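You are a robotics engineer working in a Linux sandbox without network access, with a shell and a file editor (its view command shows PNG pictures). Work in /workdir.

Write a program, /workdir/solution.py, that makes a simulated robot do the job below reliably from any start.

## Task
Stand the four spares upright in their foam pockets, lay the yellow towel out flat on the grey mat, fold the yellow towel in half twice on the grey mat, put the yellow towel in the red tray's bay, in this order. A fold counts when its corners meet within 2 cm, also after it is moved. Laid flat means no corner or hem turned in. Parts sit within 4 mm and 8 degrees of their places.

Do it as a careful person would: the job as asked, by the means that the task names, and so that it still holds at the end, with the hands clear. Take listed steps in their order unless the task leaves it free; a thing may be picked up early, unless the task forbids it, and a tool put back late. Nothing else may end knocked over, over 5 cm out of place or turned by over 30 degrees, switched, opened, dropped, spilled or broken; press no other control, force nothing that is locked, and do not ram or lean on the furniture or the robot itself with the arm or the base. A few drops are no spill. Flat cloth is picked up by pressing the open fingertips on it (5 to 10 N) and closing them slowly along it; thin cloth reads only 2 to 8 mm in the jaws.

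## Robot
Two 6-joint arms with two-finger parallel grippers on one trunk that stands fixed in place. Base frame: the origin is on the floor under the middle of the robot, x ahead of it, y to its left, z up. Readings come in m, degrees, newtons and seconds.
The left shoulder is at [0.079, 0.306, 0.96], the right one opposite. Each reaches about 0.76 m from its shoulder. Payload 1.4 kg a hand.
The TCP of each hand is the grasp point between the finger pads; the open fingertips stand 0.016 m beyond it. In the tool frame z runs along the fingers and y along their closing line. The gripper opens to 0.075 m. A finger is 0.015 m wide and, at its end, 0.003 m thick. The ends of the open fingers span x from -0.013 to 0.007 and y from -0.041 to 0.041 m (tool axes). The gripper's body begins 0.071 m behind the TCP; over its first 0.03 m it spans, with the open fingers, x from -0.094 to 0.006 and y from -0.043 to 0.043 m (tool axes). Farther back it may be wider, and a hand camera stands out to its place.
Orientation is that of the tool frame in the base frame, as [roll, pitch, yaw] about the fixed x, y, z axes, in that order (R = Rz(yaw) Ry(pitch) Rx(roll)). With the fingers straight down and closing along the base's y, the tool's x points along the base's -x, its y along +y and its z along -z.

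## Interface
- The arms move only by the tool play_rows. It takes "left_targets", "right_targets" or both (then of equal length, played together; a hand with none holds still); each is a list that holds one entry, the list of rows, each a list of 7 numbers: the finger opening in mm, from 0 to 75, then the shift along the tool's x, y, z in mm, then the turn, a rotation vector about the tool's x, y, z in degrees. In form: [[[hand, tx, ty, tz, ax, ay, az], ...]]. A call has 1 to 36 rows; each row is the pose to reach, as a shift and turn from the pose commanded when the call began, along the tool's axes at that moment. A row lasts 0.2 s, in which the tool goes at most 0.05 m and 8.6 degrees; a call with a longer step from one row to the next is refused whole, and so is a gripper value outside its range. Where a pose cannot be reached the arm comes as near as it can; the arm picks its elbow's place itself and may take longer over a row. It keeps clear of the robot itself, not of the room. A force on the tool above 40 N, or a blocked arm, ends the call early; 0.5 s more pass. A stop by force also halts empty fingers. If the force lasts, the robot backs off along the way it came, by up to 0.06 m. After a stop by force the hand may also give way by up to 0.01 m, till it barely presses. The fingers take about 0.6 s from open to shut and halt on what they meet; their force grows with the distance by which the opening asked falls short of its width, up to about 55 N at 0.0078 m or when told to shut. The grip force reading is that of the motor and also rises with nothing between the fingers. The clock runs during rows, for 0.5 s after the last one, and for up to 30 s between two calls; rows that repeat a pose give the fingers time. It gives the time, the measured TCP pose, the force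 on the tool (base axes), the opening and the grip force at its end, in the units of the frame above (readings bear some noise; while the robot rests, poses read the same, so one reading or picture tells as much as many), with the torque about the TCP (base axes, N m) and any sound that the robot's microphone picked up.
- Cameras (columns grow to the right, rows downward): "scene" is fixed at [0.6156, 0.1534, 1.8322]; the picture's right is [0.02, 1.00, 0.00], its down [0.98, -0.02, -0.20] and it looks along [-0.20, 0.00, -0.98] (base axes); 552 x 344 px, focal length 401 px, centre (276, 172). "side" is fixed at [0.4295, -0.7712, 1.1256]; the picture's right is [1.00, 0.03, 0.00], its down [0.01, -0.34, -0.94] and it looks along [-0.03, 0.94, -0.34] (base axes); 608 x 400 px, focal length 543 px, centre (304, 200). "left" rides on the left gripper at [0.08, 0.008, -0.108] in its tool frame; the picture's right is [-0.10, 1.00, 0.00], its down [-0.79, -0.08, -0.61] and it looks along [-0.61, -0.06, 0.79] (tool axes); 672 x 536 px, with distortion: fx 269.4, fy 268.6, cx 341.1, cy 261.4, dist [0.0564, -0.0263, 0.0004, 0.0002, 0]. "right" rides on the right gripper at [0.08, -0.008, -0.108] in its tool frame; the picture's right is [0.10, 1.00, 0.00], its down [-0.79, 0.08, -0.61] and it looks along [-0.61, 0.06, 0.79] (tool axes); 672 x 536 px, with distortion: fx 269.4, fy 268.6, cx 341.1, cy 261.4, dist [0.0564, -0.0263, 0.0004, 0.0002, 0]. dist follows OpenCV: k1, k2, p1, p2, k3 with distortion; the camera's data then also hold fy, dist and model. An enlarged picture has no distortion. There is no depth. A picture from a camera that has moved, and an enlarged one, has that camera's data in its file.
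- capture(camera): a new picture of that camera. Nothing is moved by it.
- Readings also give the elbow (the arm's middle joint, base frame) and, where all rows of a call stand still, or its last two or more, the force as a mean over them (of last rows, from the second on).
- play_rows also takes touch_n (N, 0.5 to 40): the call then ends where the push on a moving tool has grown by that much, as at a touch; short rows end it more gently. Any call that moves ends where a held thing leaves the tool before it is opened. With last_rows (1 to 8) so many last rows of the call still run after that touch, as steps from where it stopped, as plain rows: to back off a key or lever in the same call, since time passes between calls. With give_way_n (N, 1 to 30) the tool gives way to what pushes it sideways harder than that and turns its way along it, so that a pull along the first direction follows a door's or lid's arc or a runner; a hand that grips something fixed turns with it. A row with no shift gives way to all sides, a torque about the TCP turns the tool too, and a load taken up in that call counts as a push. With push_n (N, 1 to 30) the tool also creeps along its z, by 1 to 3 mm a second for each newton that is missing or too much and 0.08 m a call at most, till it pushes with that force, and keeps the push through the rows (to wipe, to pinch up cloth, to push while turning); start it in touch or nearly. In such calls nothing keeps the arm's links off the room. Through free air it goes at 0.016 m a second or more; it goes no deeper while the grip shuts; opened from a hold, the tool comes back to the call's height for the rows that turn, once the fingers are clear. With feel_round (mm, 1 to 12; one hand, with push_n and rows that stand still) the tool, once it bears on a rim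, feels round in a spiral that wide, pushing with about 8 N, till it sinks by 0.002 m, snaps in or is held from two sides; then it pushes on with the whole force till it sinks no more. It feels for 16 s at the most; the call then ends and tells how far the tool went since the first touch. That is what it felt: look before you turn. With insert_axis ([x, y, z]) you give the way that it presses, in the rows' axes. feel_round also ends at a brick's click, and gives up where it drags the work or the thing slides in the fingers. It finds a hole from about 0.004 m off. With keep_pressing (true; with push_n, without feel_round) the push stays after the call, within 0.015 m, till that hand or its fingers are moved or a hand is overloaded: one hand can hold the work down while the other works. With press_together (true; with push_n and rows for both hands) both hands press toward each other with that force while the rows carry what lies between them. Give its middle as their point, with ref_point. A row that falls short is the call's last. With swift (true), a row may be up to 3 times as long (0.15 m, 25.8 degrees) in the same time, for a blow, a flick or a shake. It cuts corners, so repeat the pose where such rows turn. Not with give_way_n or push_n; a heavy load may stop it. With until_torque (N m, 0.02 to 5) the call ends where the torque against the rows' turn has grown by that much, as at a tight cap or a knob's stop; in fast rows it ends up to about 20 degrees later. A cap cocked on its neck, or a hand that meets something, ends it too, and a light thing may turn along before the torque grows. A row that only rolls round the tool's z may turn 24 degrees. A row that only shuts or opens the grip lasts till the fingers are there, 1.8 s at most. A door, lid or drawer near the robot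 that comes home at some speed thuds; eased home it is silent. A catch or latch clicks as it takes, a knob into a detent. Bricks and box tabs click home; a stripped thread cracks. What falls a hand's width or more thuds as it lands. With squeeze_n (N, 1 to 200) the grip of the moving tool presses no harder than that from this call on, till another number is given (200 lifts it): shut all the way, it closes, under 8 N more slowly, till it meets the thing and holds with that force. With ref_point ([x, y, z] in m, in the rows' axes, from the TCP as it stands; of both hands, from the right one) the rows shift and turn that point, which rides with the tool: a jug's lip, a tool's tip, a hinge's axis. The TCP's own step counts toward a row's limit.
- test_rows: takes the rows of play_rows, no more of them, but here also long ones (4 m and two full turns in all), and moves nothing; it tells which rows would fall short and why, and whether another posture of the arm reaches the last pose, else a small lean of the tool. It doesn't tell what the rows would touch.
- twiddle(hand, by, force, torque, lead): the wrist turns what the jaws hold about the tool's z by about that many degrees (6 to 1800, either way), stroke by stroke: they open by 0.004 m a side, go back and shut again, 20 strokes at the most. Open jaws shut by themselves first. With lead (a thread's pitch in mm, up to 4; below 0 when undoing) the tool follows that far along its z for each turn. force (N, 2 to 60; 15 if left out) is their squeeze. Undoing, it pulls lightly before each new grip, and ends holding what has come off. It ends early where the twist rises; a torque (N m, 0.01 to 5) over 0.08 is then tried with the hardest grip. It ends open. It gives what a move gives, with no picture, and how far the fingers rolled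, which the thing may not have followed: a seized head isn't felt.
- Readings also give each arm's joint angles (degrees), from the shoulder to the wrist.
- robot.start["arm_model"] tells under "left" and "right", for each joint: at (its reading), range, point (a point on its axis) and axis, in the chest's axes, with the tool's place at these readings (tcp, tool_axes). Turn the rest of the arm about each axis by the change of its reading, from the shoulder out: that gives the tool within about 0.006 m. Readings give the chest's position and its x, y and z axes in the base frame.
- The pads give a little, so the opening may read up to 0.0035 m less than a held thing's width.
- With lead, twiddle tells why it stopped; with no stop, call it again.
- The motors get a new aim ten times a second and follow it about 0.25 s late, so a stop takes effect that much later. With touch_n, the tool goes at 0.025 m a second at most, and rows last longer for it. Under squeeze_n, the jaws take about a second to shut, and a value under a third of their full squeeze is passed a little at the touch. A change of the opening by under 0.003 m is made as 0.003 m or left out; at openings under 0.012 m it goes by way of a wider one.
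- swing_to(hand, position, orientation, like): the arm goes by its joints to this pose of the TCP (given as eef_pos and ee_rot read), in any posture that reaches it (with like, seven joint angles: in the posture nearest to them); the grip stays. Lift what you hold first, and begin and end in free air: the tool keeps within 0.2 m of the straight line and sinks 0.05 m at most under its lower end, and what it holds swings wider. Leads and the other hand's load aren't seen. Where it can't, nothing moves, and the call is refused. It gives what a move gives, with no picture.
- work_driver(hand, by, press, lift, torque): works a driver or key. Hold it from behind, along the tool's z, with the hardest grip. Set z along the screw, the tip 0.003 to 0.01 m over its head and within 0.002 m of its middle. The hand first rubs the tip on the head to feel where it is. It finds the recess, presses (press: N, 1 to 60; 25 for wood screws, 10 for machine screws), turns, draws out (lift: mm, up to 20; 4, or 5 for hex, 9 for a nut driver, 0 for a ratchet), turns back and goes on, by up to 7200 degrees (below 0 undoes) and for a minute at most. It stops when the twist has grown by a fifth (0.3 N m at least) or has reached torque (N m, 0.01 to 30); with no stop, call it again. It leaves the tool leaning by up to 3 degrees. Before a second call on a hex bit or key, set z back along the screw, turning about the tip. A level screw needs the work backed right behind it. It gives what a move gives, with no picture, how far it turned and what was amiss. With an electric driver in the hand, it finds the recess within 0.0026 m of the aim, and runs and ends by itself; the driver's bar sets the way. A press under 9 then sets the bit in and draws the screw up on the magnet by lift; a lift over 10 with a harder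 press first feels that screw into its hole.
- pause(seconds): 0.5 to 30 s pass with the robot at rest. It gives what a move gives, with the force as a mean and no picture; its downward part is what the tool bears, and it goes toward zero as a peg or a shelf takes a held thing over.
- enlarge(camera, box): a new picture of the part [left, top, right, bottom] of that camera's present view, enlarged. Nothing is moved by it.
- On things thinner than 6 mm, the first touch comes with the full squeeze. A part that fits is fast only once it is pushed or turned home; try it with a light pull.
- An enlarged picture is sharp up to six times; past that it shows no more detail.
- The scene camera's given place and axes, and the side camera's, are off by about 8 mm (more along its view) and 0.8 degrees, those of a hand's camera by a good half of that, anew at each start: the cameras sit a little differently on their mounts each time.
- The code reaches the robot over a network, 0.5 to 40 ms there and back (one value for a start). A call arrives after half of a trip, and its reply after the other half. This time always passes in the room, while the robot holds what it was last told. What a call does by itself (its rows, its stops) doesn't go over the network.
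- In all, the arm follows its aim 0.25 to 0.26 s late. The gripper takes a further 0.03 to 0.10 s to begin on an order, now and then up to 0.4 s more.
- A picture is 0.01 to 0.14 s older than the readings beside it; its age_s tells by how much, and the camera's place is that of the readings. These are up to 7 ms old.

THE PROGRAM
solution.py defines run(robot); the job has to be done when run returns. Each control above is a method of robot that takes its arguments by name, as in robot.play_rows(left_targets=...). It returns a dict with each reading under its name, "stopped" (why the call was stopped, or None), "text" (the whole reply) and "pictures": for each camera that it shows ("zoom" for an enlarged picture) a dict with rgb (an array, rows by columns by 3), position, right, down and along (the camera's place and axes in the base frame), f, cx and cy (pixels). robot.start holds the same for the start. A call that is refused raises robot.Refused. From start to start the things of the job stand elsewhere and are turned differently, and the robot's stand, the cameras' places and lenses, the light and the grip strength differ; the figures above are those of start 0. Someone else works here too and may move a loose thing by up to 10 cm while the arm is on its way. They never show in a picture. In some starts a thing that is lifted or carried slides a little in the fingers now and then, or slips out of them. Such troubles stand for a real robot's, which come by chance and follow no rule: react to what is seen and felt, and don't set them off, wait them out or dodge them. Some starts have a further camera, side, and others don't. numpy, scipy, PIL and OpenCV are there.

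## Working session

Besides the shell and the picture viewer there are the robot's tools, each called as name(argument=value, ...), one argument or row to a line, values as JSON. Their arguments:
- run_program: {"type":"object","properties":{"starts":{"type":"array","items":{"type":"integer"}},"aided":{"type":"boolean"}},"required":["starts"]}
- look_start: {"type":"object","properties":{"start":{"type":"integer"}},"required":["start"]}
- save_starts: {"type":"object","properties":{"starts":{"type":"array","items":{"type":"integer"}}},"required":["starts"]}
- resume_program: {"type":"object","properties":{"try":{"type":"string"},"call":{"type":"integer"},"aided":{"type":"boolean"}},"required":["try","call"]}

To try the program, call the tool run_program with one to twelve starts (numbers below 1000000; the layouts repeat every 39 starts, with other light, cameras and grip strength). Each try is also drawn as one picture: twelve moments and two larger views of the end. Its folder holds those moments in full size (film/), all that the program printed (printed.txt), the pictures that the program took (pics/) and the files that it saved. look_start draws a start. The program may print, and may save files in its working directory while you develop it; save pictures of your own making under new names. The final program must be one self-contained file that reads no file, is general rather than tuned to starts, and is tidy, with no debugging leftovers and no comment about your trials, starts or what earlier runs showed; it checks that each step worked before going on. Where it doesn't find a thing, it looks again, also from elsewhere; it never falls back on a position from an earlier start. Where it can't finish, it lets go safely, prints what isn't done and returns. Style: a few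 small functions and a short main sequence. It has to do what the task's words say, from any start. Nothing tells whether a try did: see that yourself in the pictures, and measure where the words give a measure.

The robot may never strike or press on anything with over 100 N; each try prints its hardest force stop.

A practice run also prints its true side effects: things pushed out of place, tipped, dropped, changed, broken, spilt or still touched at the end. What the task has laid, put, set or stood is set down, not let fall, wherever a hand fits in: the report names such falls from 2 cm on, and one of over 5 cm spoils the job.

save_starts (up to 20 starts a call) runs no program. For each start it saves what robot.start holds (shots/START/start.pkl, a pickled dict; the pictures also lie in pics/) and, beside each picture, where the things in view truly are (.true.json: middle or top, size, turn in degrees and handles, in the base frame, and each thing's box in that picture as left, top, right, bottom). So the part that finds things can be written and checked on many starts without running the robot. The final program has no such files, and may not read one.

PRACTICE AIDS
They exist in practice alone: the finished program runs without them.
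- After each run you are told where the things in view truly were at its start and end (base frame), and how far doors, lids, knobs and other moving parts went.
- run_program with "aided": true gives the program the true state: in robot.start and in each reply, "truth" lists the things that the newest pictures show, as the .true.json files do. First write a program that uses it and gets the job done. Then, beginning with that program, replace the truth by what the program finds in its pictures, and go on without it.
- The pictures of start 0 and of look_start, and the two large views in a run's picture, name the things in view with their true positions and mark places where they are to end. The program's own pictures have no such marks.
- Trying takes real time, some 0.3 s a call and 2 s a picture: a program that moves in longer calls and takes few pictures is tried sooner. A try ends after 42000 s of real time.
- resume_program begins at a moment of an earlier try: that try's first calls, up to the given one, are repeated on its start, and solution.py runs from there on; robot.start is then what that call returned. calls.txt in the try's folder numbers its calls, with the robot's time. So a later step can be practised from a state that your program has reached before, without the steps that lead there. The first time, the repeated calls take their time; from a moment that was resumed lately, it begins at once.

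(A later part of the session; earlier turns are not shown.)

View /workdir/v/a.png

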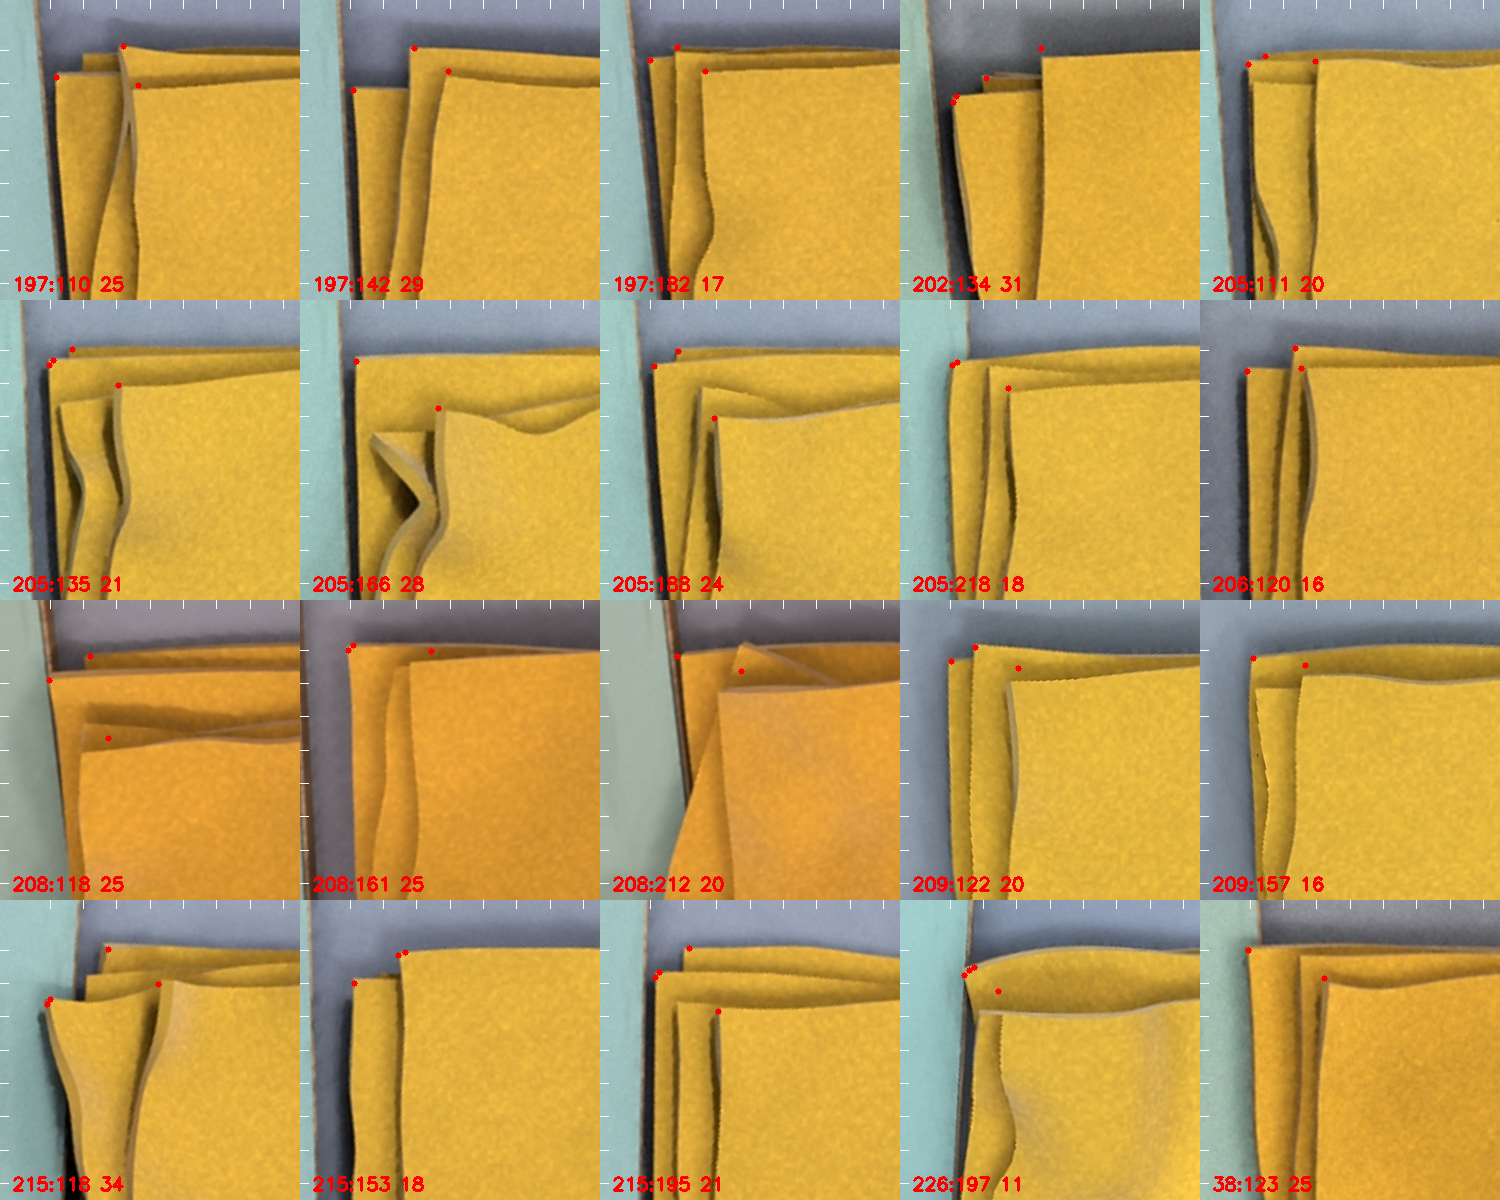

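```bash
cd /workdir; python dev/t46.py 034 030 027 | grep -E "fold1|fold_a|closed" | grep -B4 -E "fold_a +end" | cut -c1-120 | grep -v "^--" | tail -70; grep -n "def glance" -A10 -r src dev/*.py | head -24
```

```text
     closed C-D [9. 4.] {'left': ([-19, -146, 7], 0.0054)} D [  32. -169.    4.]
     fold_a placed  B,C,D [[-2, 8], [3, -1], [-9, -7]]           z [ 3 10 24 29] spread 17 A moved [2. 2.]
     fold_a let go  B,C,D [[-2, 8], [4, 0], [-4, -8]]            z [ 3 10 18 23] spread 16 A moved [1. 8.]
     fold_a end     B,C,D [[-2, 8], [4, 0], [-4, -8]]            z [ 3 10 18 23] spread 16 A moved [1. 8.]
030_start14 267.3 fold1 B-A [-2.  6.] C-D [-1.  9.] yaw -1
     closed C-D [4. 8.] {'left': ([-15, -139, 6], 0.0044)} D [  36. -165.    8.]
     fold_a placed  B,C,D [[-2, 6], [-1, 5], [-8, -16]]          z [ 3  9 23 38] spread 23 A moved [-1.  5.]
     fold_a let go  B,C,D [[-2, 5], [2, 5], [-1, -7]]            z [ 3  8 15 24] spread 12 A moved [-4.  8.]
     fold_a end     B,C,D [[-2, 5], [2, 5], [-1, -7]]            z [ 3  8 15 24] spread 12 A moved [-4.  8.]
030_start14 596.2 fold1 B-A [-3.  7.] C-D [-2.  7.] yaw 0
     closed C-D [-1.  2.] {'left': ([-10, -132, 5], 0.0059)} D [  44. -142.   15.]
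     fold_a placed  B,C,D [[-3, 5], [-3, 6], [-2, -4]]           z [ 5 12 18 23] spread 10 A moved [-2.  5.]
     fold_a let go  B,C,D [[-2, 5], [3, 6], [5, -6]]             z [ 5 12 17 21] spread 13 A moved [-5.  6.]
     fold_a end     B,C,D [[-2, 5], [3, 6], [5, -6]]             z [ 5 12 17 21] spread 13 A moved [-5.  6.]
030_start15 475.2 fold1 B-A [-6.  7.] C-D [-4. 10.] yaw -1
     closed C-D [9. 8.] {'left': ([-135, -126, 7], 0.006)} D [ -92. -149.    3.]
     fold_a placed  B,C,D [[-7, 7], [-2, 6], [-39, -24]]         z [ 6 13 22 58] spread 48 A moved [-1.  1.]
     fold_a let go  B,C,D [[-7, 6], [-2, 6], [-10, -4]]          z [ 5 12 18 31] spread 13 A moved [-1.  2.]
     fold_a end     B,C,D [[-7, 6], [-2, 6], [-10, -4]]          z [ 5 12 18 31] spread 13 A moved [-1.  2.]
030_start20 309.1 fold1 B-A [-1.  4.] C-D [-2.  8.] yaw -1
     closed C-D [2. 1.] {'left': ([-118, -122, 7], 0.0062)} D [ -61. -140.   14.]
     fold_a placed  B,C,D [[-3, 3], [4, 9], [-3, 2]]             z [ 6 12 31 47] spread 10 A moved [ 0. -4.]
     fold_a let go  B,C,D [[-2, 3], [5, 13], [12, 5]]            z [ 3  9 14 15] spread 14 A moved [ 0. -4.]
     fold_a end     B,C,D [[-2, 3], [5, 13], [12, 5]]            z [ 3  9 14 15] spread 14 A moved [ 0. -4.]
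030_start25 357.3 fold1 B-A [-2.  5.] C-D [1. 7.] yaw -2
     closed C-D [ 2. 10.] {'left': ([-91, -152, 6], 0.0068)} D [ -42. -163.   16.]
     fold_a placed  B,C,D [[-2, 2], [4, -1], [-2, -29]]          z [ 3 10 28 42] spread 31 A moved [-6.  3.]
     fold_a let go  B,C,D [[-3, 3], [8, 7], [4, -7]]             z [ 3  8 13 25] spread 15 A moved [-6.  3.]
     fold_a end     B,C,D [[-3, 3], [8, 7], [4, -7]]             z [ 3  8 13 25] spread 15 A moved [-6.  3.]
     stow   closed  B,C,D [[6, -8], [9, -2], [4, -6]]            z [12 21 35 35] spread 10 
030_start25 690.0 fold1 B-A [-6. 12.] C-D [-2.  9.] yaw -1
030_start46 614.0 fold1 B-A [-6.  4.] C-D [-2. 11.] yaw -2
     fold_a end     B,C,D [[-5, 4], [-1, -362], [2, -374]]       z [ 5 11 18  3] spread 378 A moved [0. 0.]
     fold_a end     B,C,D [[-5, 4], [0, -361], [3, -373]]        z [ 5 11 18  3] spread 377 A moved [0. 0.]
     fold_a end     B,C,D [[-5, 4], [0, -361], [4, -372]]        z [ 5 11 18  3] spread 376 A moved [0. 0.]
030_start8 364.8 fold1 B-A [1. 4.] C-D [-3.  7.] yaw -1
     closed C-D [5. 7.] {'left': ([-100, -127, 6], 0.006)} D [ -54. -153.    4.]
     fold_a placed  B,C,D [[1, 4], [2, -3], [-23, -30]]          z [ 4 10 30 56] spread 42 A moved [-2.  3.]
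     fold_a let go  B,C,D [[1, 5], [3, 6], [1, -6]]              z [ 4 10 16 24] spread 12 A moved [-2.  3.]
     fold_a end     B,C,D [[1, 5], [3, 6], [1, -6]]              z [ 4 10 16 24] spread 12 A moved [-2.  3.]
034_start0 246.8 fold1 B-A [5. 6.] C-D [3. 6.] yaw -3
     closed C-D [11.  5.] {'left': ([-154, -133, 6], 0.0059)} D [ -99. -161.    7.]
     fold_a placed  B,C,D [[5, 6], [19, 4], [8, -2]]             z [ 3 13 19 34] spread 19 A moved [-1.  4.]
     fold_a let go  B,C,D [[5, 6], [18, 3], [12, -2]]            z [ 3 11 14 20] spread 18 A moved [-0.  5.]
     fold_a end     B,C,D [[5, 6], [18, 3], [12, -2]]            z [ 3 11 14 20] spread 18 A moved [-0.  5.]
034_start1 160.2 fold1 B-A [-3.  8.] C-D [-8.  5.] yaw 0
     closed C-D [16. 14.] {'left': ([-98, -124, 10], 0.0046)} D [ -67. -156.   11.]
     fold_a placed  B,C,D [[-3, 5], [-15, 12], [-18, -15]]       z [ 5 11 39 53] spread 27 A moved [-1.  1.]
     fold_a let go  B,C,D [[-2, 5], [-12, 26], [-10, 2]]         z [ 3  9 15 32] spread 29 A moved [-1.  1.]
     fold_a end     B,C,D [[-2, 5], [-12, 26], [-10, 2]]         z [ 3  9 15 32] spread 29 A moved [-1.  1.]
034_start12 250.6 fold1 B-A [-1.  7.] C-D [-6. -0.] yaw -3
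     closed C-D [-2.  2.] {'left': ([-13, -134, 7], 0.0051)} D [  43. -158.   16.]
     fold_a placed  B,C,D [[-3, 6], [1, 2], [5, -10]]            z [ 3 11 18 18] spread 18 A moved [-0.  4.]
     fold_a let go  B,C,D [[-3, 5], [2, 1], [10, -14]]           z [ 3 11 15 17] spread 22 A moved [-0.  6.]
     fold_a end     B,C,D [[-3, 5], [2, 1], [10, -14]]           z [ 3 11 15 17] spread 22 A moved [-0.  6.]
034_start13 159.5 fold1 B-A [-3.  5.] C-D [-3.  1.] yaw -2
     closed C-D [3. 5.] {'left': ([-136, -139, 9], 0.0042)} D [ -91. -172.    3.]
     fold_a placed  B,C,D [[-2, 4], [-14, 5], [-11, -14]]        z [ 7 12 15 41] spread 21 A moved [2. 1.]
     fold_a let go  B,C,D [[-2, 5], [-8, 5], [-11, -12]]         z [ 5 11 21 35] spread 19 A moved [2. 3.]
     fold_a end     B,C,D [[-2, 5], [-8, 5], [-11, -12]]         z [ 5 11 21 35] spread 19 A moved [2. 3.]
034_start14 171.3 fold1 B-A [3. 7.] C-D [-1.  6.] yaw -2
     closed C-D [12.  6.] {'left': ([-23, -138, 11], 0.0041)} D [  22. -167.    5.]
     fold_a placed  B,C,D [[2, 6], [11, -1], [4, -8]]            z [ 3 11 22 27] spread 14 A moved [-0.  4.]
     fold_a let go  B,C,D [[3, 7], [12, 2], [8, -8]]             z [ 3  9 15 23] spread 16 A moved [-2.  5.]
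     fold_a end     B,C,D [[3, 7], [12, 2], [8, -8]]             z [ 3  9 15 23] spread 16 A moved [-2.  5.]
034_start2 178.8 fold1 B-A [0. 7.] C-D [-2.  5.] yaw 1
     closed C-D [-11. -10.] {'left': ([-98, -135, 6], 0.0043)} D [ -38. -135.   10.]
     fold_a placed  B,C,D [[0, 5], [-5, 7], [0, -23]]            z [ 3 12 37 41] spread 30 A moved [1. 4.]
     fold_a let go  B,C,D [[0, 5], [-4, 17], [0, -4]]            z [ 3 12 17 34] spread 21 A moved [1. 4.]
     fold_a end     B,C,D [[0, 5], [-4, 17], [0, -4]]            z [ 3 12 17 34] spread 21 A moved [1. 4.]
dev/aid.py:16:def glance(rig,tag):
dev/aid.py-17-    rig.call('enlarge',camera='scene',box=[0,0,*rig.scene['rgb'].shape[1::-1]])
dev/aid.py-18-    t=getattr(rig,'truth',{}).get('yellow towel')
dev/aid.py-19-    if t: note('GLANCE',tag,rig.t,rel(rig,to_bench(rig,t['own_corners'])),{h:(rel(rig,a.pose[0]),a.width) for h,a in rig.arm.items() if a.opening==0})
dev/aid.py-20-def true_part(rig,name):
dev/aid.py-21-    t=rig.truth[name]; return to_bench(rig,t['centre']),t
dev/aid.py-22-LIMIT=600; TRIALS=4; MIN_TRIALS=1; RNG=np.random.default_rng(); P=dict(gap=.007,press=7.0,push=3.0,scoop=.44,loose=.001,tab1={'left':.0195,'right':.0155},shear=.006,short1={'left':-.002,'right':.0115},away=((.004,.007),(.008,.016),(.016,.035),(.016,.06)),wide=.03,tolerance=.016,reach1=.235,arch1=((.2,.5),(.5,.48),(.78,.3),(.93,.15)),lean1=.5,end1=.011,
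dev/aid.py-23-  inset2=.062,tab2=.030,short2=.015,aside2=0.005,reach2=.33,arch2=((.2,.3),(.5,.5),(.75,.38),(.93,.14)),lean2=.95,end2=.019,
dev/aid.py-24-  inset3=.028,tab3=.040,undo=.005,lean3=.78,goal3=0.008,lifting=((.2,.36),(.45,.8),(.55,1.38)),laying=((.95,1.38),(.95,1.05),(.85,.88),(.5,.58),(.1,.24),(0,.12)),pat=.024,patn=4.0,under=.012,excess=.022,fill=.86)
dev/aid.py-25-TN={'crimp box':'crimp box','flux jar':'flux jar','solder reel':'small solder reel','capacitor':'white run capacitor'}
dev/aid.py-26-def tell(rig,tag,spare=None):
--
dev/dbg_helpers.py:13:def glance(rig,tag):
dev/dbg_helpers.py-14-    if not hasattr(rig,'truth'): return
dev/dbg_helpers.py-15-    rig.call('enlarge',camera='scene',box=[0,0,*rig.scene['rgb'].shape[1::-1]])
dev/dbg_helpers.py-16-    t=rig.truth.get('yellow towel')
dev/dbg_helpers.py-17-    if t: note('GLANCE',tag,rig.t,rel(rig,to_bench(rig,t['own_corners'])),{h:(rel(rig,a.pose[0]),a.width) for h,a in rig.arm.items() if a.opening==0})
dev/dbg_helpers.py-18-TN={'crimp box':'crimp box','flux jar':'flux jar','solder reel':'small solder reel','capacitor':'white run capacitor'}
dev/dbg_helpers.py-19-def tell(rig,tag,spare=None):
dev/dbg_helpers.py-20-    for s in [spare] if spare else rig.spares:
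dev/dbg_helpers.py-21-        t=getattr(rig,'truth',{}).get(TN[s.name]); line=f"{tag} {s.name} t={rig.t} "
dev/dbg_helpers.py-22-        if s.pose: line+=f"at {s.pose[0].round(3)} tilt {np.degrees(tilt(s.pose[1][:,2])):.1f} seat {((s.pose[0]-s.seat(rig.bench.foam.pose)[0])*1000).round(1)} {s.seated}"
dev/dbg_helpers.py-23-        else: line+='NOT FOUND'
--
```

```bash
cd /workdir; for r in 027_start40 030_start14 031_start27 034_start0 035_start38; do echo "== $r"; grep -nE "^SECOND_FOLD|goal = at_height\(end|short2|def let_go" runs/$r/solution.py | cut -c1-200; done; grep -n "def measured" -A8 dev/dbg_helpers.py | cut -c1-260; grep -hE -A30 "^STEP fold_across" runs/031_start2[79]/log.txt | cut -c1-190 | head -64
```

```text
== 027_start40
== 030_start14
== 031_start27
1717:def let_go(rig, outward):
1949:SECOND_FOLD = 0.33, ((0.2, 0.3), (0.5, 0.5), (0.75, 0.38), (0.93, 0.14)), 0.95, 0.019
2009:    goal = at_height(end, TABLE) - 0.02 * left + 0.004 * ahead
== 034_start0
1723:def let_go(rig, outward):
1956:SECOND_FOLD = 0.33, ((0.2, 0.3), (0.5, 0.5), (0.75, 0.38), (0.93, 0.14)), 0.95, 0.019
2026:    goal = at_height(end(1), TABLE) - 0.012 * left + 0.004 * ahead
== 035_start38
1684:def let_go(rig, outward):
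1909:SECOND_FOLD = 0.33, ((0.2, 0.3), (0.5, 0.5), (0.75, 0.38), (0.93, 0.14)), 0.95, 0.019
1972:    goal = at_height(end(1), TABLE) - 0.02 * left
36:def measured(rig,corner,layers,seen,points):
37-    t=getattr(rig,'truth',{}).get('yellow towel'); true=None
38-    if t:
39-        C=sorted(to_bench(rig,t['own_corners']),key=lambda p:norm(p-corner))[:layers]; true=round(1000*max(norm((a-b)[:2]) for a in C for b in C))
40-    note('MISFIT',rig.kept,layers,'true',true,'seen',round(1000*seen),'with covered',round(1000*max(norm((p-q)[:2]) for p in points for q in points)),rel(rig,np.array(points)))
STEP fold_across 495.7
pinch left [-116, -172, 0] [0.0298 0.9996 0.    ] 0.0 True 0.03 pitch 0 lean 11
   t=503.2 left p=[ 0.3702 -0.0284  0.8004] e=[-2.2 -5.   1.9] r=[-0.8 -0.4 -0.4] tilt=10 F=[-5.4  5.2  0.3] w=0.038 g=0.0 dq=[ 0.5 -0.7  0.8 -0.9 -0.3  0.1]
   look left 119 d [-3.4  0.2 -3.2] [ 0.7  0.  -0.1] sd [0.6 0.3 0.6]
   view 116 left
   hem -1.0 0.52
   t=504.8 left p=[ 0.3717 -0.023   0.7502] e=[-0.8  1.4 -4.3] r=[ 0.4 -0.1  0.1] tilt=11 F=[-0.1 -0.2  1.5] w=0.038 g=0.1 dq=[ 0.1  0.2  0.7 -0.7  0.4  0.2]
   t=505.7 left p=[ 0.3711 -0.0228  0.7422] e=[-1.4  1.6  3.7] r=[ 0.1  0.4 -0.1] tilt=11 F=[-4.   4.2  4.9] w=0.0376 g=0.1 dq=[-0.1 -0.5  0.3  0.6 -0.2 -0.2]
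STOP 508.6 stopped in row 12 (left hand): the force on the tool passed its limit at 52 N (the readings are from after the stop); the commanded pose is now the measured one []
   t=510.5 left p=[0.3561 0.0022 0.7473] e=[-16.8  11.3   1.8] r=[1.8 4.  0.6] tilt=24 F=[-0.1  0.9  0.6] w=0.0042 g=52.1 dq=[-0.1 -1.2  3.6  1.6 -1.9 -0.1]
   t=512.6 left p=[ 0.3555 -0.0034  0.748 ] e=[-17.   21.    4.5] r=[4.2 4.5 1. ] tilt=16 F=[ 4.4 -4.7  2.8] w=0.0414 g=0.1 dq=[-0.5  0.3  0.4  5.5 -0.5  0.4]
   t=514.2 left p=[0.3482 0.0052 0.798 ] e=[-7.3  8.6 -5. ] r=[2.1 3.5 0.5] tilt=13 F=[ 5.  -4.1 -1.2] w=0.0418 g=0.0 dq=[-0.5  2.4 -2.2  3.7 -1.  -0.3]
TROUBLE 514.2 a move was stopped
   regained [0.    0.    0.004]
   regained [0.    0.    0.004]
SHORT 517.1 None ['row 4 (row 4: joint 4 at its end (1 is at the shoulder); short by 0.026 m and 1.0 degrees)']
TROUBLE 517.1 an arm cannot go there
   t=523.1 left p=[0.1132 0.5131 0.9829] e=[ 0.5 -0.5  2.9] r=[0.3 0.2 0.2] tilt=0 F=[1.5 2.9 0.9] w=0.0418 g=0.1 dq=[ 0.3 -0.3 -0.4  0.5  0.3  0.5]
   t=523.1 right p=[ 0.2723 -0.3565  0.9788] e=[-0.6  0.1 -1.2] r=[ 0.4  0.1 -0.1] tilt=0 F=[-2.1 -0.3 -2.8] w=0.0304 g=0.0 dq=[-0.3  0.   0.3 -0.1 -0.4 -0.2]
   view 117 zoom
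TOWEL 117 523.1 box [146. 381.] at [-121.    8.] yaw -3.4 area 0.491
   view 118 zoom
folded? [  1.8 187.3] 0.898
folded? [4.8 0.3] 0.898
   view 119 zoom
MISFIT 119 2 true None seen 14 with covered 14 [[-55, 193, 14], [-56, 195, 6], [-44, 188, 6], [-44, 188, 6]]
   view 120 zoom
MISFIT 120 2 true None seen 9 with covered 9 [[-71, -178, 14], [-76, -186, 6], [-75, -185, 6], [-71, -179, 6]]
STEP fold_across 523.1
pinch left [-137, -176, 0] [0.0594 0.9982 0.    ] 0.0 True 0.03 pitch 0 lean 11
   t=530.6 left p=[ 0.3495 -0.0303  0.8001] e=[-2.5 -3.5  1.6] r=[-0.3  0.  -0.5] tilt=10 F=[-4.3  6.  -0.4] w=0.0376 g=0.1 dq=[ 0.5 -0.  -0.4  0.2 -0.2 -0.1]
   look left 159 d [-0.1  0.  -0.6] [ 0.1 -0.   0.2] sd [0.3 0.3 0.6]
   view 121 left
   hem -0.5 0.51
   t=532.2 left p=[ 0.3533 -0.03    0.756 ] e=[ 1.2 -2.7  1.5] r=[-0.6 -0.4  0.1] tilt=10 F=[-0.6 -0.3  1.5] w=0.0376 g=0.1 dq=[ 0.1 -0.2 -0.1 -0.4 -0.1  0.1]
   t=533.7 left p=[ 0.3523 -0.0276  0.7402] e=[ 0.2 -0.3  1.7] r=[ 0.  -0.3  0.6] tilt=11 F=[-2.9  0.2  2.2] w=0.0376 g=0.0 dq=[ 0.  -0.3  0.2  0.   0.2  0.6]
   t=537.0 left p=[ 0.3668 -0.0237  0.7397] e=[ 13.9 -11.7   0.7] r=[-3.2 -2.8 -0.9] tilt=22 F=[-6.9  6.2  6.9] w=0.008 g=20.3 dq=[-0.2 -1.4  1.  -4.2  0.5 -1. ]
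   grip 537.8 [(0.008, 20.3)] None
   t=539.3 left p=[ 0.3646 -0.0085  0.7688] e=[-3.   3.3 -0.9] r=[ 0.8  0.6 -0. ] tilt=23 F=[ 3.6 -4.3 -1.7] w=0.0061 g=12.4 dq=[ 0.  -0.   0.6  0.4 -0.  -0. ]
   held [(0.0061, 12.4)]
FOLD left start [-137, -176, 3] end [-107, 192, 3] b [-104, 172, 0] w 0.0061 shove 0
   t=544.5 left p=[0.3841 0.2867 0.7817] e=[1.  0.4 0.5] r=[ 0.5 -0.1  0.1] tilt=54 F=[-3.9 -2.9  1.4] w=0.0046 g=52.1 dq=[ 0.1 -0.4  0.1 -0.4  0.3  0.5]
   look left 220 d [3.1 1.3 1.5] [ 0.  -0.8 -0. ] sd [0.7 0.3 0.8]
   view 122 left
   t=546.3 left p=[0.3842 0.3082 0.7562] e=[-0.2 -1.1  2.2] r=[-0.3  0.4  0.1] tilt=55 F=[-3.  -3.3  2.9] w=0.0046 g=52.2 dq=[ 0.1 -0.1 -0.1  0.5 -0.2  0.2]
   lean [np.float64(55.0)]
   grip 547.2 [(0.0175, 0.0)] None
   t=547.9 left p=[0.3868 0.3191 0.7576] e=[ 2.   0.3 -2.5] r=[-0.1 -0.5  0.4] tilt=54 F=[-3.2 -2.1  1.2] w=0.0175 g=0.0 dq=[-0.1  0.2  0.1 -0.9 -0.4  0.2]
   t=549.9 left p=[0.3886 0.3737 0.7913] e=[ 0.5 -0.2  0.3] r=[ 0.1 -0.3 -0.2] tilt=54 F=[-4.1 -3.7  1.7] w=0.0296 g=0.1 dq=[ 0.1 -0.2  0.1 -0.1 -0.  -0.1]
   t=554.6 left p=[0.1131 0.5141 0.9827] e=[0.3 0.6 2.7] r=[ 0.9 -0.3 -0.5] tilt=1 F=[1.5 3.2 1.7] w=0.0296 g=0.0 dq=[ 0.  -0.7 -0.1 -0.1 -0.1 -0.5]
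   view 123 zoom
TOWEL 123 554.6 box [145. 190.] at [-112.  106.] yaw -0.3 area 0.257
   view 124 zoom
folded? [ 1.5 -3.9] 0.944
   view 125 zoom
MISFIT 125 4 true None seen 26 with covered 26 [[-40, 183, 26], [-58, 201, 6], [-38, 189, 6], [-38, 189, 6], [-46, 187, 3]]
folded? [   4.5 -190.9] 0.944
flat? [0.1455 0.1901] -0.3 0.257 0.0135 [0.7, 0.8, 1.5, 1.8] [0.3762 0.2434 0.738 ]
STEP spread_towel 554.6
--
STEP fold_across 815.1
pinch left [-107, -162, 0] [0.0085 1.     0.    ] 0.0 True 0.03 pitch 0 lean 11
   t=822.7 left p=[ 0.3818 -0.018   0.8005] e=[ 0.2 -5.1  2. ] r=[-0.8 -0.6 -0.1] tilt=10 F=[-5.   5.1 -0.9] w=0.0372 g=0.1 dq=[ 0.4 -0.5  0.2 -0.7 -0.2  0.3]
   look left 132 d [ 0.1  3.6 -1.7] [0.4 0.1 0.4] sd [0.5 0.3 0.6]
```

```bash
cd /workdir; grep -E "^(STEP (fold_ac|turn|stow)|MEAS|MISFIT|misfit|measured)" runs/031_*/log.txt | sed 's|runs/031_start||; s|/log.txt||' | grep -A1 STEP | grep -v "^--" | cut -c1-200 | head -80; grep -n "def stacked_corners" -A42 src/h_outline.py
```

```text
27:STEP fold_across 495.7
27:MISFIT 119 2 true None seen 14 with covered 14 [[-55, 193, 14], [-56, 195, 6], [-44, 188, 6], [-44, 188, 6]]
27:STEP fold_across 523.1
27:MISFIT 125 4 true None seen 26 with covered 26 [[-40, 183, 26], [-58, 201, 6], [-38, 189, 6], [-38, 189, 6], [-46, 187, 3]]
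27:STEP fold_across 815.1
27:MISFIT 157 4 true None seen 11 with covered 14 [[-48, 208, 26], [-48, 219, 6], [-46, 218, 6], [-43, 211, 6], [-45, 221, 3]]
27:STEP turn_bundle 846.7
27:MISFIT 160 4 true None seen 11 with covered 11 [[-190, -17, 26], [-193, -13, 6], [-200, -19, 6], [-201, -20, 6]]
27:STEP stow 867.2
27:MISFIT 166 4 true None seen 8 with covered 8 [[-64, -269, 30], [-70, -270, 10], [-70, -270, 10], [-71, -272, 10]]
28:STEP fold_across 723.1
28:MISFIT 173 2 true None seen 14 with covered 14 [[-6, 195, 14], [7, 188, 6], [7, 188, 6], [7, 188, 6]]
28:STEP fold_across 751.0
28:MISFIT 179 4 true None seen 21 with covered 49 [[48, 187, 26], [48, 208, 6], [49, 206, 6], [49, 206, 6], [5, 187, 3]]
29:STEP fold_across 456.5
29:MISFIT 118 4 true None seen 14 with covered 14 [[-63, 205, 26], [-61, 219, 6], [-61, 219, 6], [-60, 217, 6], [-69, 213, 3]]
29:STEP turn_bundle 486.1
29:MISFIT 121 4 true None seen 15 with covered 15 [[-196, -12, 26], [-209, -12, 6], [-209, -12, 6], [-210, -13, 6]]
29:STEP stow 504.9
29:MISFIT 127 4 true None seen 9 with covered 9 [[-51, -256, 30], [-59, -261, 10], [-59, -261, 10], [-59, -261, 10]]
30:STEP fold_across 425.8
30:MISFIT 110 4 true None seen 12 with covered 14 [[2, 205, 26], [1, 217, 6], [3, 216, 6], [3, 216, 6], [1, 220, 3]]
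30:STEP turn_bundle 456.0
30:MISFIT 113 4 true None seen 9 with covered 9 [[-143, -19, 26], [-151, -15, 6], [-151, -15, 6], [-152, -17, 6]]
30:STEP stow 474.7
30:MISFIT 117 4 true None seen 6 with covered 6 [[-55, -268, 30], [-61, -268, 10], [-61, -268, 10], [-61, -268, 10]]
33:STEP fold_across 439.5
33:MISFIT 119 4 true None seen 16 with covered 16 [[-56, 202, 26], [-67, 214, 6], [-56, 208, 6], [-55, 207, 6], [-64, 212, 3]]
33:STEP turn_bundle 470.8
33:MISFIT 122 4 true None seen 14 with covered 14 [[-192, -5, 26], [-202, -12, 6], [-202, -12, 6], [-204, -13, 6]]
33:STEP stow 490.5
33:MISFIT 128 4 true None seen 10 with covered 10 [[-48, -243, 30], [-51, -251, 10], [-53, -251, 10], [-53, -251, 10]]
34:STEP fold_across 453.1
34:MISFIT 120 4 true None seen 14 with covered 14 [[-54, 199, 26], [-55, 214, 6], [-53, 212, 6], [-52, 211, 6], [-54, 211, 3]]
34:STEP turn_bundle 484.1
34:MISFIT 123 4 true None seen 13 with covered 13 [[-187, -13, 26], [-197, -6, 6], [-197, -6, 6], [-200, -11, 6]]
34:STEP stow 504.3
34:MISFIT 129 4 true None seen 8 with covered 8 [[-57, -267, 30], [-64, -262, 10], [-64, -262, 10], [-64, -263, 10]]
35:STEP fold_across 680.9
35:MISFIT 129 4 true None seen 6 with covered 6 [[-59, 181, 26], [-57, 187, 6], [-57, 187, 6], [-57, 187, 6], [-58, 184, 3]]
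35:STEP turn_bundle 710.5
35:MISFIT 132 4 true None seen 8 with covered 8 [[-187, -19, 26], [-191, -18, 6], [-195, -21, 6], [-195, -21, 6]]
35:STEP stow 728.9
35:MISFIT 138 4 true None seen 15 with covered 15 [[-64, -263, 30], [-65, -265, 10], [-65, -265, 10], [-72, -276, 10]]
37:STEP fold_across 487.9
37:MISFIT 122 4 true None seen 20 with covered 20 [[-36, 181, 26], [-38, 201, 6], [-38, 201, 6], [-31, 190, 6], [-38, 195, 3]]
37:STEP fold_across 961.1
37:MISFIT 168 2 true None seen 1 with covered 1 [[-43, 206, 14], [-42, 206, 6], [-42, 206, 6], [-42, 206, 6]]
37:STEP fold_across 989.0
37:MISFIT 173 2 true None seen 2 with covered 2 [[-42, 206, 14], [-43, 206, 6], [-42, 205, 6], [-42, 205, 6]]
37:STEP fold_across 1016.8
37:MISFIT 179 4 true None seen 21 with covered 21 [[-32, 188, 26], [-44, 205, 6], [-42, 204, 6], [-32, 188, 6], [-44, 204, 3]]
91:def stacked_corners(view, corner, a, b, layers):
92-    """The layers' corners that show near a corner of a folded towel, from which its edges run along a and b.
93-
94-    These are the steps of the outline, and the innermost wedge that is brighter than what lies under it."""
95-    steps = np.arange(-20, 85) * 0.001
96-    grid = corner + (2 * layers * LAYER + 0.002) * Z + steps[:, None, None] * a + steps[None, :, None] * b
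97-    yellow = cv2.GaussianBlur(view.rgb @ np.float32([1, 1, -1]), (0, 0), 1).clip(10)
98-    shade = ndimage.gaussian_filter(np.log(view.sample(yellow, view.project(grid))), 0.6)
99-    clear = np.minimum(bright_edges(shade), bright_edges(shade.T).T)[:72, :72]
100-    wedges = grid[:72, :72][(clear >= min(0.7, 0.9 * clear.max())) & (clear == ndimage.maximum_filter(clear, 5))]
101-    outline = Outline(view, corner[2] + 2 * LAYER)
102-    return [max(wedges, key=lambda point: point @ (a + b)) - 0.0015 * (a + b)] + [
103-        outline.tip(-a * share - b * (1 - share)) for share in (0.3, 0.5, 0.7)]
```

```bash
cd /workdir; cat src/f_spare_plans.py; sed -n 1,60p src/h_outline.py; grep -n "def follow" -B1 -A32 src/b_sight.py
```

```text
# ---------------------------------------------------------------- planning a spare's move

YAWS = np.array([turn(Z * k * np.pi / 12) for k in range(24)])


def awkwardness(arm, points, turns):
    """How hard poses are for an arm, by their reach, their lean and the roll of the wrist."""
    out = (points - arm.base) * [1, 1, 0]
    reach = np.linalg.norm(out, axis=-1, keepdims=True)
    lean = np.clip(3.7 * (reach - 0.45), 0, 0.8)
    slant = np.linalg.norm(turns[..., 2] - np.sin(lean) * out / reach + np.cos(lean) * Z, axis=-1)
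    roll = 1 + (turns[..., 0] * out / reach).sum(-1)
    return slant + 0.15 * roll ** 2 + 4 * (np.abs(reach[..., 0] - 0.36) - 0.1).clip(0)


def grasps(spare):
    """Poses of the fingertips in the spare's frame that come from above, with their prices and widths."""
    up = spare.pose[1][2]
    for closing in YAWS @ heading(bearing(np.cross(up, Z))) if spare.round else (X, Y, -X, -Y):
        for pitch in np.arange(-16, 16) * np.pi / 16:
            R = hand_down(closing, pitch)
            if abs(closing @ up) < 0.35 and R[:, 2] @ up < -0.55:
                depth = spare.size[2] - 0.027 if abs(pitch) < 0.3 else 0.011
                middle = np.clip(-3 * R[2, 2], -1, 1) * (spare.size[2] / 2 - depth) * Z
                for price, rise in ((0, 0), (0.5, (depth - 0.004) * Z if up[2] > 0.5 else 0.005 * up)):
                    yield price, (middle + rise + R @ [0.002, 0, 0.008], R), norm(spare.size * closing)


def spots(rig, spare, ground, hand, handy):
    """Clear level places on the mat and in the bay, with their prices; handy ones are in the right hand's reach."""
    grid = level_grid(rig.bench.mat.centre - 0.1 * Y, (0.39, 0.72), 0.015).reshape(-1, 3)
    tops = ground.at(grid[:, None] + np.vstack([section((size, size)) for size in (0.03, 0.06, 0.09)]))
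    grid[:, 2] = tops.min(1)
    reach, passing = (np.linalg.norm((grid - rig.arm[h].base)[:, :2], axis=1) for h in (hand, "right"))
    way = np.linalg.norm((grid - spare.pose[0])[:, :2], axis=1)
    prices = (way + (way < 0.05) + 4 * (np.abs(reach - 0.36) - 0.06).clip(0)
              + 4 * (0.28 - grid[:, 0]).clip(0) + 5 * (ground.table.outside(grid) + 0.08).clip(0)
              + (passing > 0.47) * (99 if handy else 0.5) + 99 * (passing < 0.22)
              + 99 * (np.ptp(tops, axis=1) > 0.001) + 99 * (grid[:, 2] > BAY_FLOOR + 0.001)
              + (grid[:, 2] > TABLE + 0.001) * (0.3 if spare.pose[1][2, 2] > 0.8 else 0.8))
    for _ in range(8):
        best = prices.argmin()
        if prices[best] < 99:
            yield grid[best], prices[best]
        prices[np.linalg.norm(grid - grid[best], axis=1) < 0.04] = 99


class Move:
    """A way for a hand to take a spare, and to put it in its "pocket", "stand" it or "lay" it somewhere else."""

    def __init__(self, rig, spare, hand, aim):
        self.rig, self.spare, self.hand, self.aim, self.arm = rig, spare, hand, aim, rig.arm[hand]
        self.ground = rig.terrain.including([other for other in rig.spares if other is not spare])
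        self.grasp = self.target = self.width = self.opening = None

    def room(self, pose, opening, margin):
        return self.ground.gaps(placed(pose, hand_points(round(opening, 3))), margin).min()

    def holds(self, steady):
        """The best ways to take the spare; with steady, near to how the hand is turned now."""
        ways = []
        for price, grasp, width in grasps(self.spare):
            pose = compose(self.spare.pose, grasp)
            price += awkwardness(self.arm, *pose) + abs(pose[1][2, 1]) + steady * norm(pose[1] - self.arm.pose[1]) / 2
            price += 0.7 * sum(norm(pose[0] - p) < 0.06 and norm(pose[1] - R) < 0.6 for p, R in self.arm.blocked)
            if price < 3 and (self.aim != "pocket" or grasp[1][2, 2] < -0.97):
                for play, margin, extra in ((0.02, 0.008, 0), (0.014, 0.004, 0.25), (0.008, 0.002, 0.6)):
                    if self.room(pose, width + play, margin) > 0.001:
                        ways.append((price + extra, grasp, width, width + play))
                        break
        ways.sort(key=first)
        slant = 0.02 if self.aim == "pocket" else 0.07
        return [way for way in ways[:80] if self.arm.reaches(compose(self.spare.pose, way[1]), slant)]

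    def targets(self, grasp, places):
        """Poses in which the spare, held like this, could be set down, with their prices."""
        rest = np.eye(3)
        if self.aim == "lay":
            rest = aligned(-at_height(grasp[1][:, 2], 0), Z)
        turns = self.rig.bench.foam.axes @ YAWS[::12 if self.aim == "pocket" and not self.spare.round else 1] @ rest
        for place, price in places:
            centre = place - (self.spare.hull @ rest[2]).min() * Z
            prices = price + awkwardness(self.arm, centre + turns @ grasp[0], turns @ grasp[1])
            prices += 2 * turns[:, :, 2] @ unit(at_height(centre - self.arm.base, 0))
            yield from ((p, (centre, R)) for p, R in zip(prices, turns))

    def choose(self, holds, least_room=0.001):
        """Settles on the easiest of these holds together with a target; tells whether there is one."""
        places = [(at_height(self.rig.bench.foam.point(0, self.spare.pocket), POCKET_FLOOR), 0)]
        if self.aim != "pocket" and holds:
            places = list(spots(self.rig, self.spare, self.ground, self.hand, self.spare.pose[1][2, 2] > 0.8))
        ways = [(hold[0] + price, target, hold) for hold in holds for price, target in self.targets(hold[1], places)]
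        unreached = np.zeros((0, 3, 3))
        for _, target, (_, grasp, width, opening) in sorted(ways, key=first)[:6000]:
            pose = compose(target, grasp)
            alike = np.sum(np.linalg.norm(unreached - pose[1], axis=(1, 2)) < 0.3)
            if alike < 3 and self.room(pose, width + 0.008, 0.002 if self.aim == "pocket" else 0.01) > least_room:
                if self.arm.reaches(pose):
                    self.grasp, self.target, self.width, self.opening = grasp, target, width, opening
                    note("plan", self.spare.name, self.hand, self.aim, f"price {_:.2f} tries {len(unreached)} pick tilt {np.degrees(tilt(-compose(self.spare.pose, grasp)[1][:, 2])):.0f} place tilt {np.degrees(tilt(-pose[1][:, 2])):.0f} open {opening - width:.3f}", target[0], target[1][:, 2].round(2))  #dbg
                    return True
                unreached = np.r_[unreached, [pose[1]]]
        return False

    def has_target(self):
        """Settles on a target that suits the way in which the spare is held; tells whether there is one."""
        return any(self.choose([(0, self.grasp, self.width, self.opening)], room) for room in (0.001, -0.004))

    def route(self):
        """Poses that carry the spare low, round what stands high and clear of the table's edge, to above its target."""
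        chain, start, end = self.arm.true, self.arm.pose[0], compose(self.target, self.grasp)
        end = raised(end, 0.028 if self.aim == "pocket" else 0.015)
        shares = np.linspace(0, 1, int(norm(end[0] - start) / 0.03) + 3)[1:]
        turns = [chain.pose(self.arm.q + share * (chain.solve(end) - self.arm.q))[0][1] for share in shares]
        body = np.vstack([hand_points(round(self.width, 3)), placed(inverse(self.grasp), self.spare.hull)])
        routes = []
        for bend in np.linspace(-0.6, 0.6, 13):
            line = at_height(end[0] - start, 0)
            points = start + np.outer(shares, line) + np.outer(np.sin(np.pi * shares), np.cross(line, Z) * bend)
            gaps = self.ground.gaps(points[:, None] + body @ np.transpose(turns, (0, 2, 1)), 0.015).min(1)
            points[:, 2] += ndimage.maximum_filter1d(0.013 - gaps, 3)
            points[-1, 2] = max(points[-1, 2], end[0][2])
            risk = 2 * (np.abs(np.linalg.norm((points - self.arm.base)[:, :2], axis=1) - 0.38) - 0.14).clip(0)
            risk += 12 * (self.ground.table.outside(points) + 0.1).clip(0) ** 2
            routes.append(((points[:, 2] + risk).mean() + 0.02 * abs(bend), list(zip(points, turns))))
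        route = min(routes, key=first)[1]
        return [(at_height(start, max(start[2], route[0][0][2])), self.arm.pose[1])] + route


def plan_move(rig, spare, near=None):
    """The move that takes the spare furthest on its way to its pocket, if there is one; near is a hand above it."""
    hands = sorted(HANDS, key=lambda hand: norm(rig.arm[hand].base - spare.pose[0]))
    aims = ("stand",) if spare.pose[1][2, 2] > 0.8 else ("stand", "lay")
    for aim, hand in [("pocket", "right")] + [(aim, hand) for aim in aims for hand in hands]:
        move = Move(rig, spare, hand, aim)
        if move.choose(move.holds(steady=hand == near)):
            return move
    return None


# ---------------------------------------------------------------- the towel's outline

TOWEL_SIZE = (0.275, 0.37)
LAYER = 0.003


class Corner:
    """A point of the outline, the two edges that leave it, and how far it is from a crisp right angle."""

    def __init__(self, point, edges, flaw):
        self.point, self.edges, self.flaw = point, edges, flaw
        self.inward = unit(edges[0] + edges[1])


class Outline:
    """The outline of the towel in a view, as points every 2 mm, anticlockwise.

    Where an arm cuts it in pieces, it is that of the largest or of the one that is near a given point."""

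    def __init__(self, view, height=TABLE + LAYER, near=None):
        mask = cv2.morphologyEx((view.classes == YELLOW).astype(np.uint8), cv2.MORPH_OPEN, np.ones((3, 3)))
        mask = cv2.resize(cv2.GaussianBlur(mask * 255, (0, 0), 0.7), None, fx=3, fy=3)
        contours = cv2.findContours((mask > 128).astype(np.uint8), cv2.RETR_EXTERNAL, cv2.CHAIN_APPROX_NONE)[0]
        if not contours:
            raise Trouble("the towel is not in view")
        least = max(map(cv2.contourArea, contours)) * (1 if near is None else 0.1)
        pixels = min(((c[:, 0] - 1) / 3 for c in contours if cv2.contourArea(c) >= least),
                     key=lambda piece: near is None or norm(piece.mean(0) - view.project(near)))
        ring = ndimage.gaussian_filter1d(view.on_level(pixels, height), 2, axis=0, mode="wrap")
        area = np.cross(ring, np.roll(ring, -1, 0))[:, 2].sum() / 2
        ring, self.area = ring[::int(np.sign(area))], abs(area)
        way = np.r_[0, np.cumsum(np.linalg.norm(np.diff(ring, axis=0), axis=1))]
        self.points = np.transpose([np.interp(np.arange(0, way[-1], 0.002), way, c) for c in ring.T])
        self.view, self.centre = view, self.points.mean(0)

    def corners(self):
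        """The outline's jutting points, the crispest first."""
        def edge(sign):
            near, middle, far = (np.roll(self.points, -sign * k, 0) for k in (3, 11, 20))
            along = (far - near) / np.linalg.norm(far - near, axis=1, keepdims=True).clip(1e-6)
            return along, sum(np.abs(np.cross(along, p - near)[:, 2]) for p in (middle, self.points))

        (ahead, bend_ahead), (behind, bend_behind) = edge(1), edge(-1)
        angle = np.arctan2(np.cross(ahead, behind)[:, 2], (ahead * behind).sum(1)) % (2 * np.pi)
        flaw = np.abs(angle - np.pi / 2) / 0.3 + (bend_ahead + bend_behind) / 0.006
        best = (flaw == ndimage.minimum_filter1d(flaw, 21, mode="wrap")) & (angle < 2.6)
        found = [Corner(self.points[i], (ahead[i], behind[i]), flaw[i]) for i in np.flatnonzero(best)]
        return sorted(found, key=lambda corner: corner.flaw)

    def bulk(self, point):
        """How much of the ground round a point the towel covers."""
        near = level_grid(point, (0.2, 0.2), 0.005)
        near = near[np.linalg.norm(near - point, axis=2) < 0.1]
        return np.mean(self.view.classes_at(self.view.project(near)) == YELLOW)

    def tip(self, outward):
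        return self.points[(self.points @ outward).argmax()]

188-
189:    def follow(self, view):
190-        """Finds the tray and the board anew if a scene view no longer shows them where they were."""
191-        strange = (view.share(self.bay, WOOD | GREY) > 0.1, view.share(self.board, WOOD | GREY) > 0.15,
192-                   view.share(self.foam, RED | WOOD) > 0.15)
193-        if any(strange):
194-            note("MOVED", strange)  #dbg
195-            self.find_loose(view)
196-        self.refine(view, camera=0.01)
197-
198-    def find_loose(self, view):
199-        bay = find_rect(view, np.add(BAY_SIZE, 0.006), TRAY_RIM - 0.012, RED, DULL | WOOD)
200-        self.tray = Rect(at_height(bay.point(-BAY_SHIFT, 0), TRAY_RIM), bay.yaw, TRAY_SIZE)
201-        self.board = find_rect(view, BOARD_SIZE, BOARD_TOP, PALE, GREY | WOOD)
202-
203-    @property
204-    def table(self):
205-        return Rect(self.mat.point(TABLE_SHIFT, 0), self.mat.yaw, TABLE_SIZE)
206-
207-    @property
208-    def foam(self):
209-        return Rect(at_height(self.tray.point(FOAM_SHIFT, 0), FOAM_TOP), self.tray.yaw, FOAM_SIZE)
210-
211-    @property
212-    def bay(self):
213-        return Rect(at_height(self.tray.point(BAY_SHIFT, 0), BAY_FLOOR), self.tray.yaw, BAY_SIZE)
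214-
215-    def edges(self, eye, rects=None):
216-        mat, tray, board = rects or (self.mat, self.tray, self.board)
217-        return np.vstack([outline(mat, DULL, WOOD), outline(board, PALE | WHITE, GREY | DARK | WOOD),
218-                          tray_edges(tray, eye)])
219-
220-    def refine(self, view, camera):
221-        def guess(x):
```

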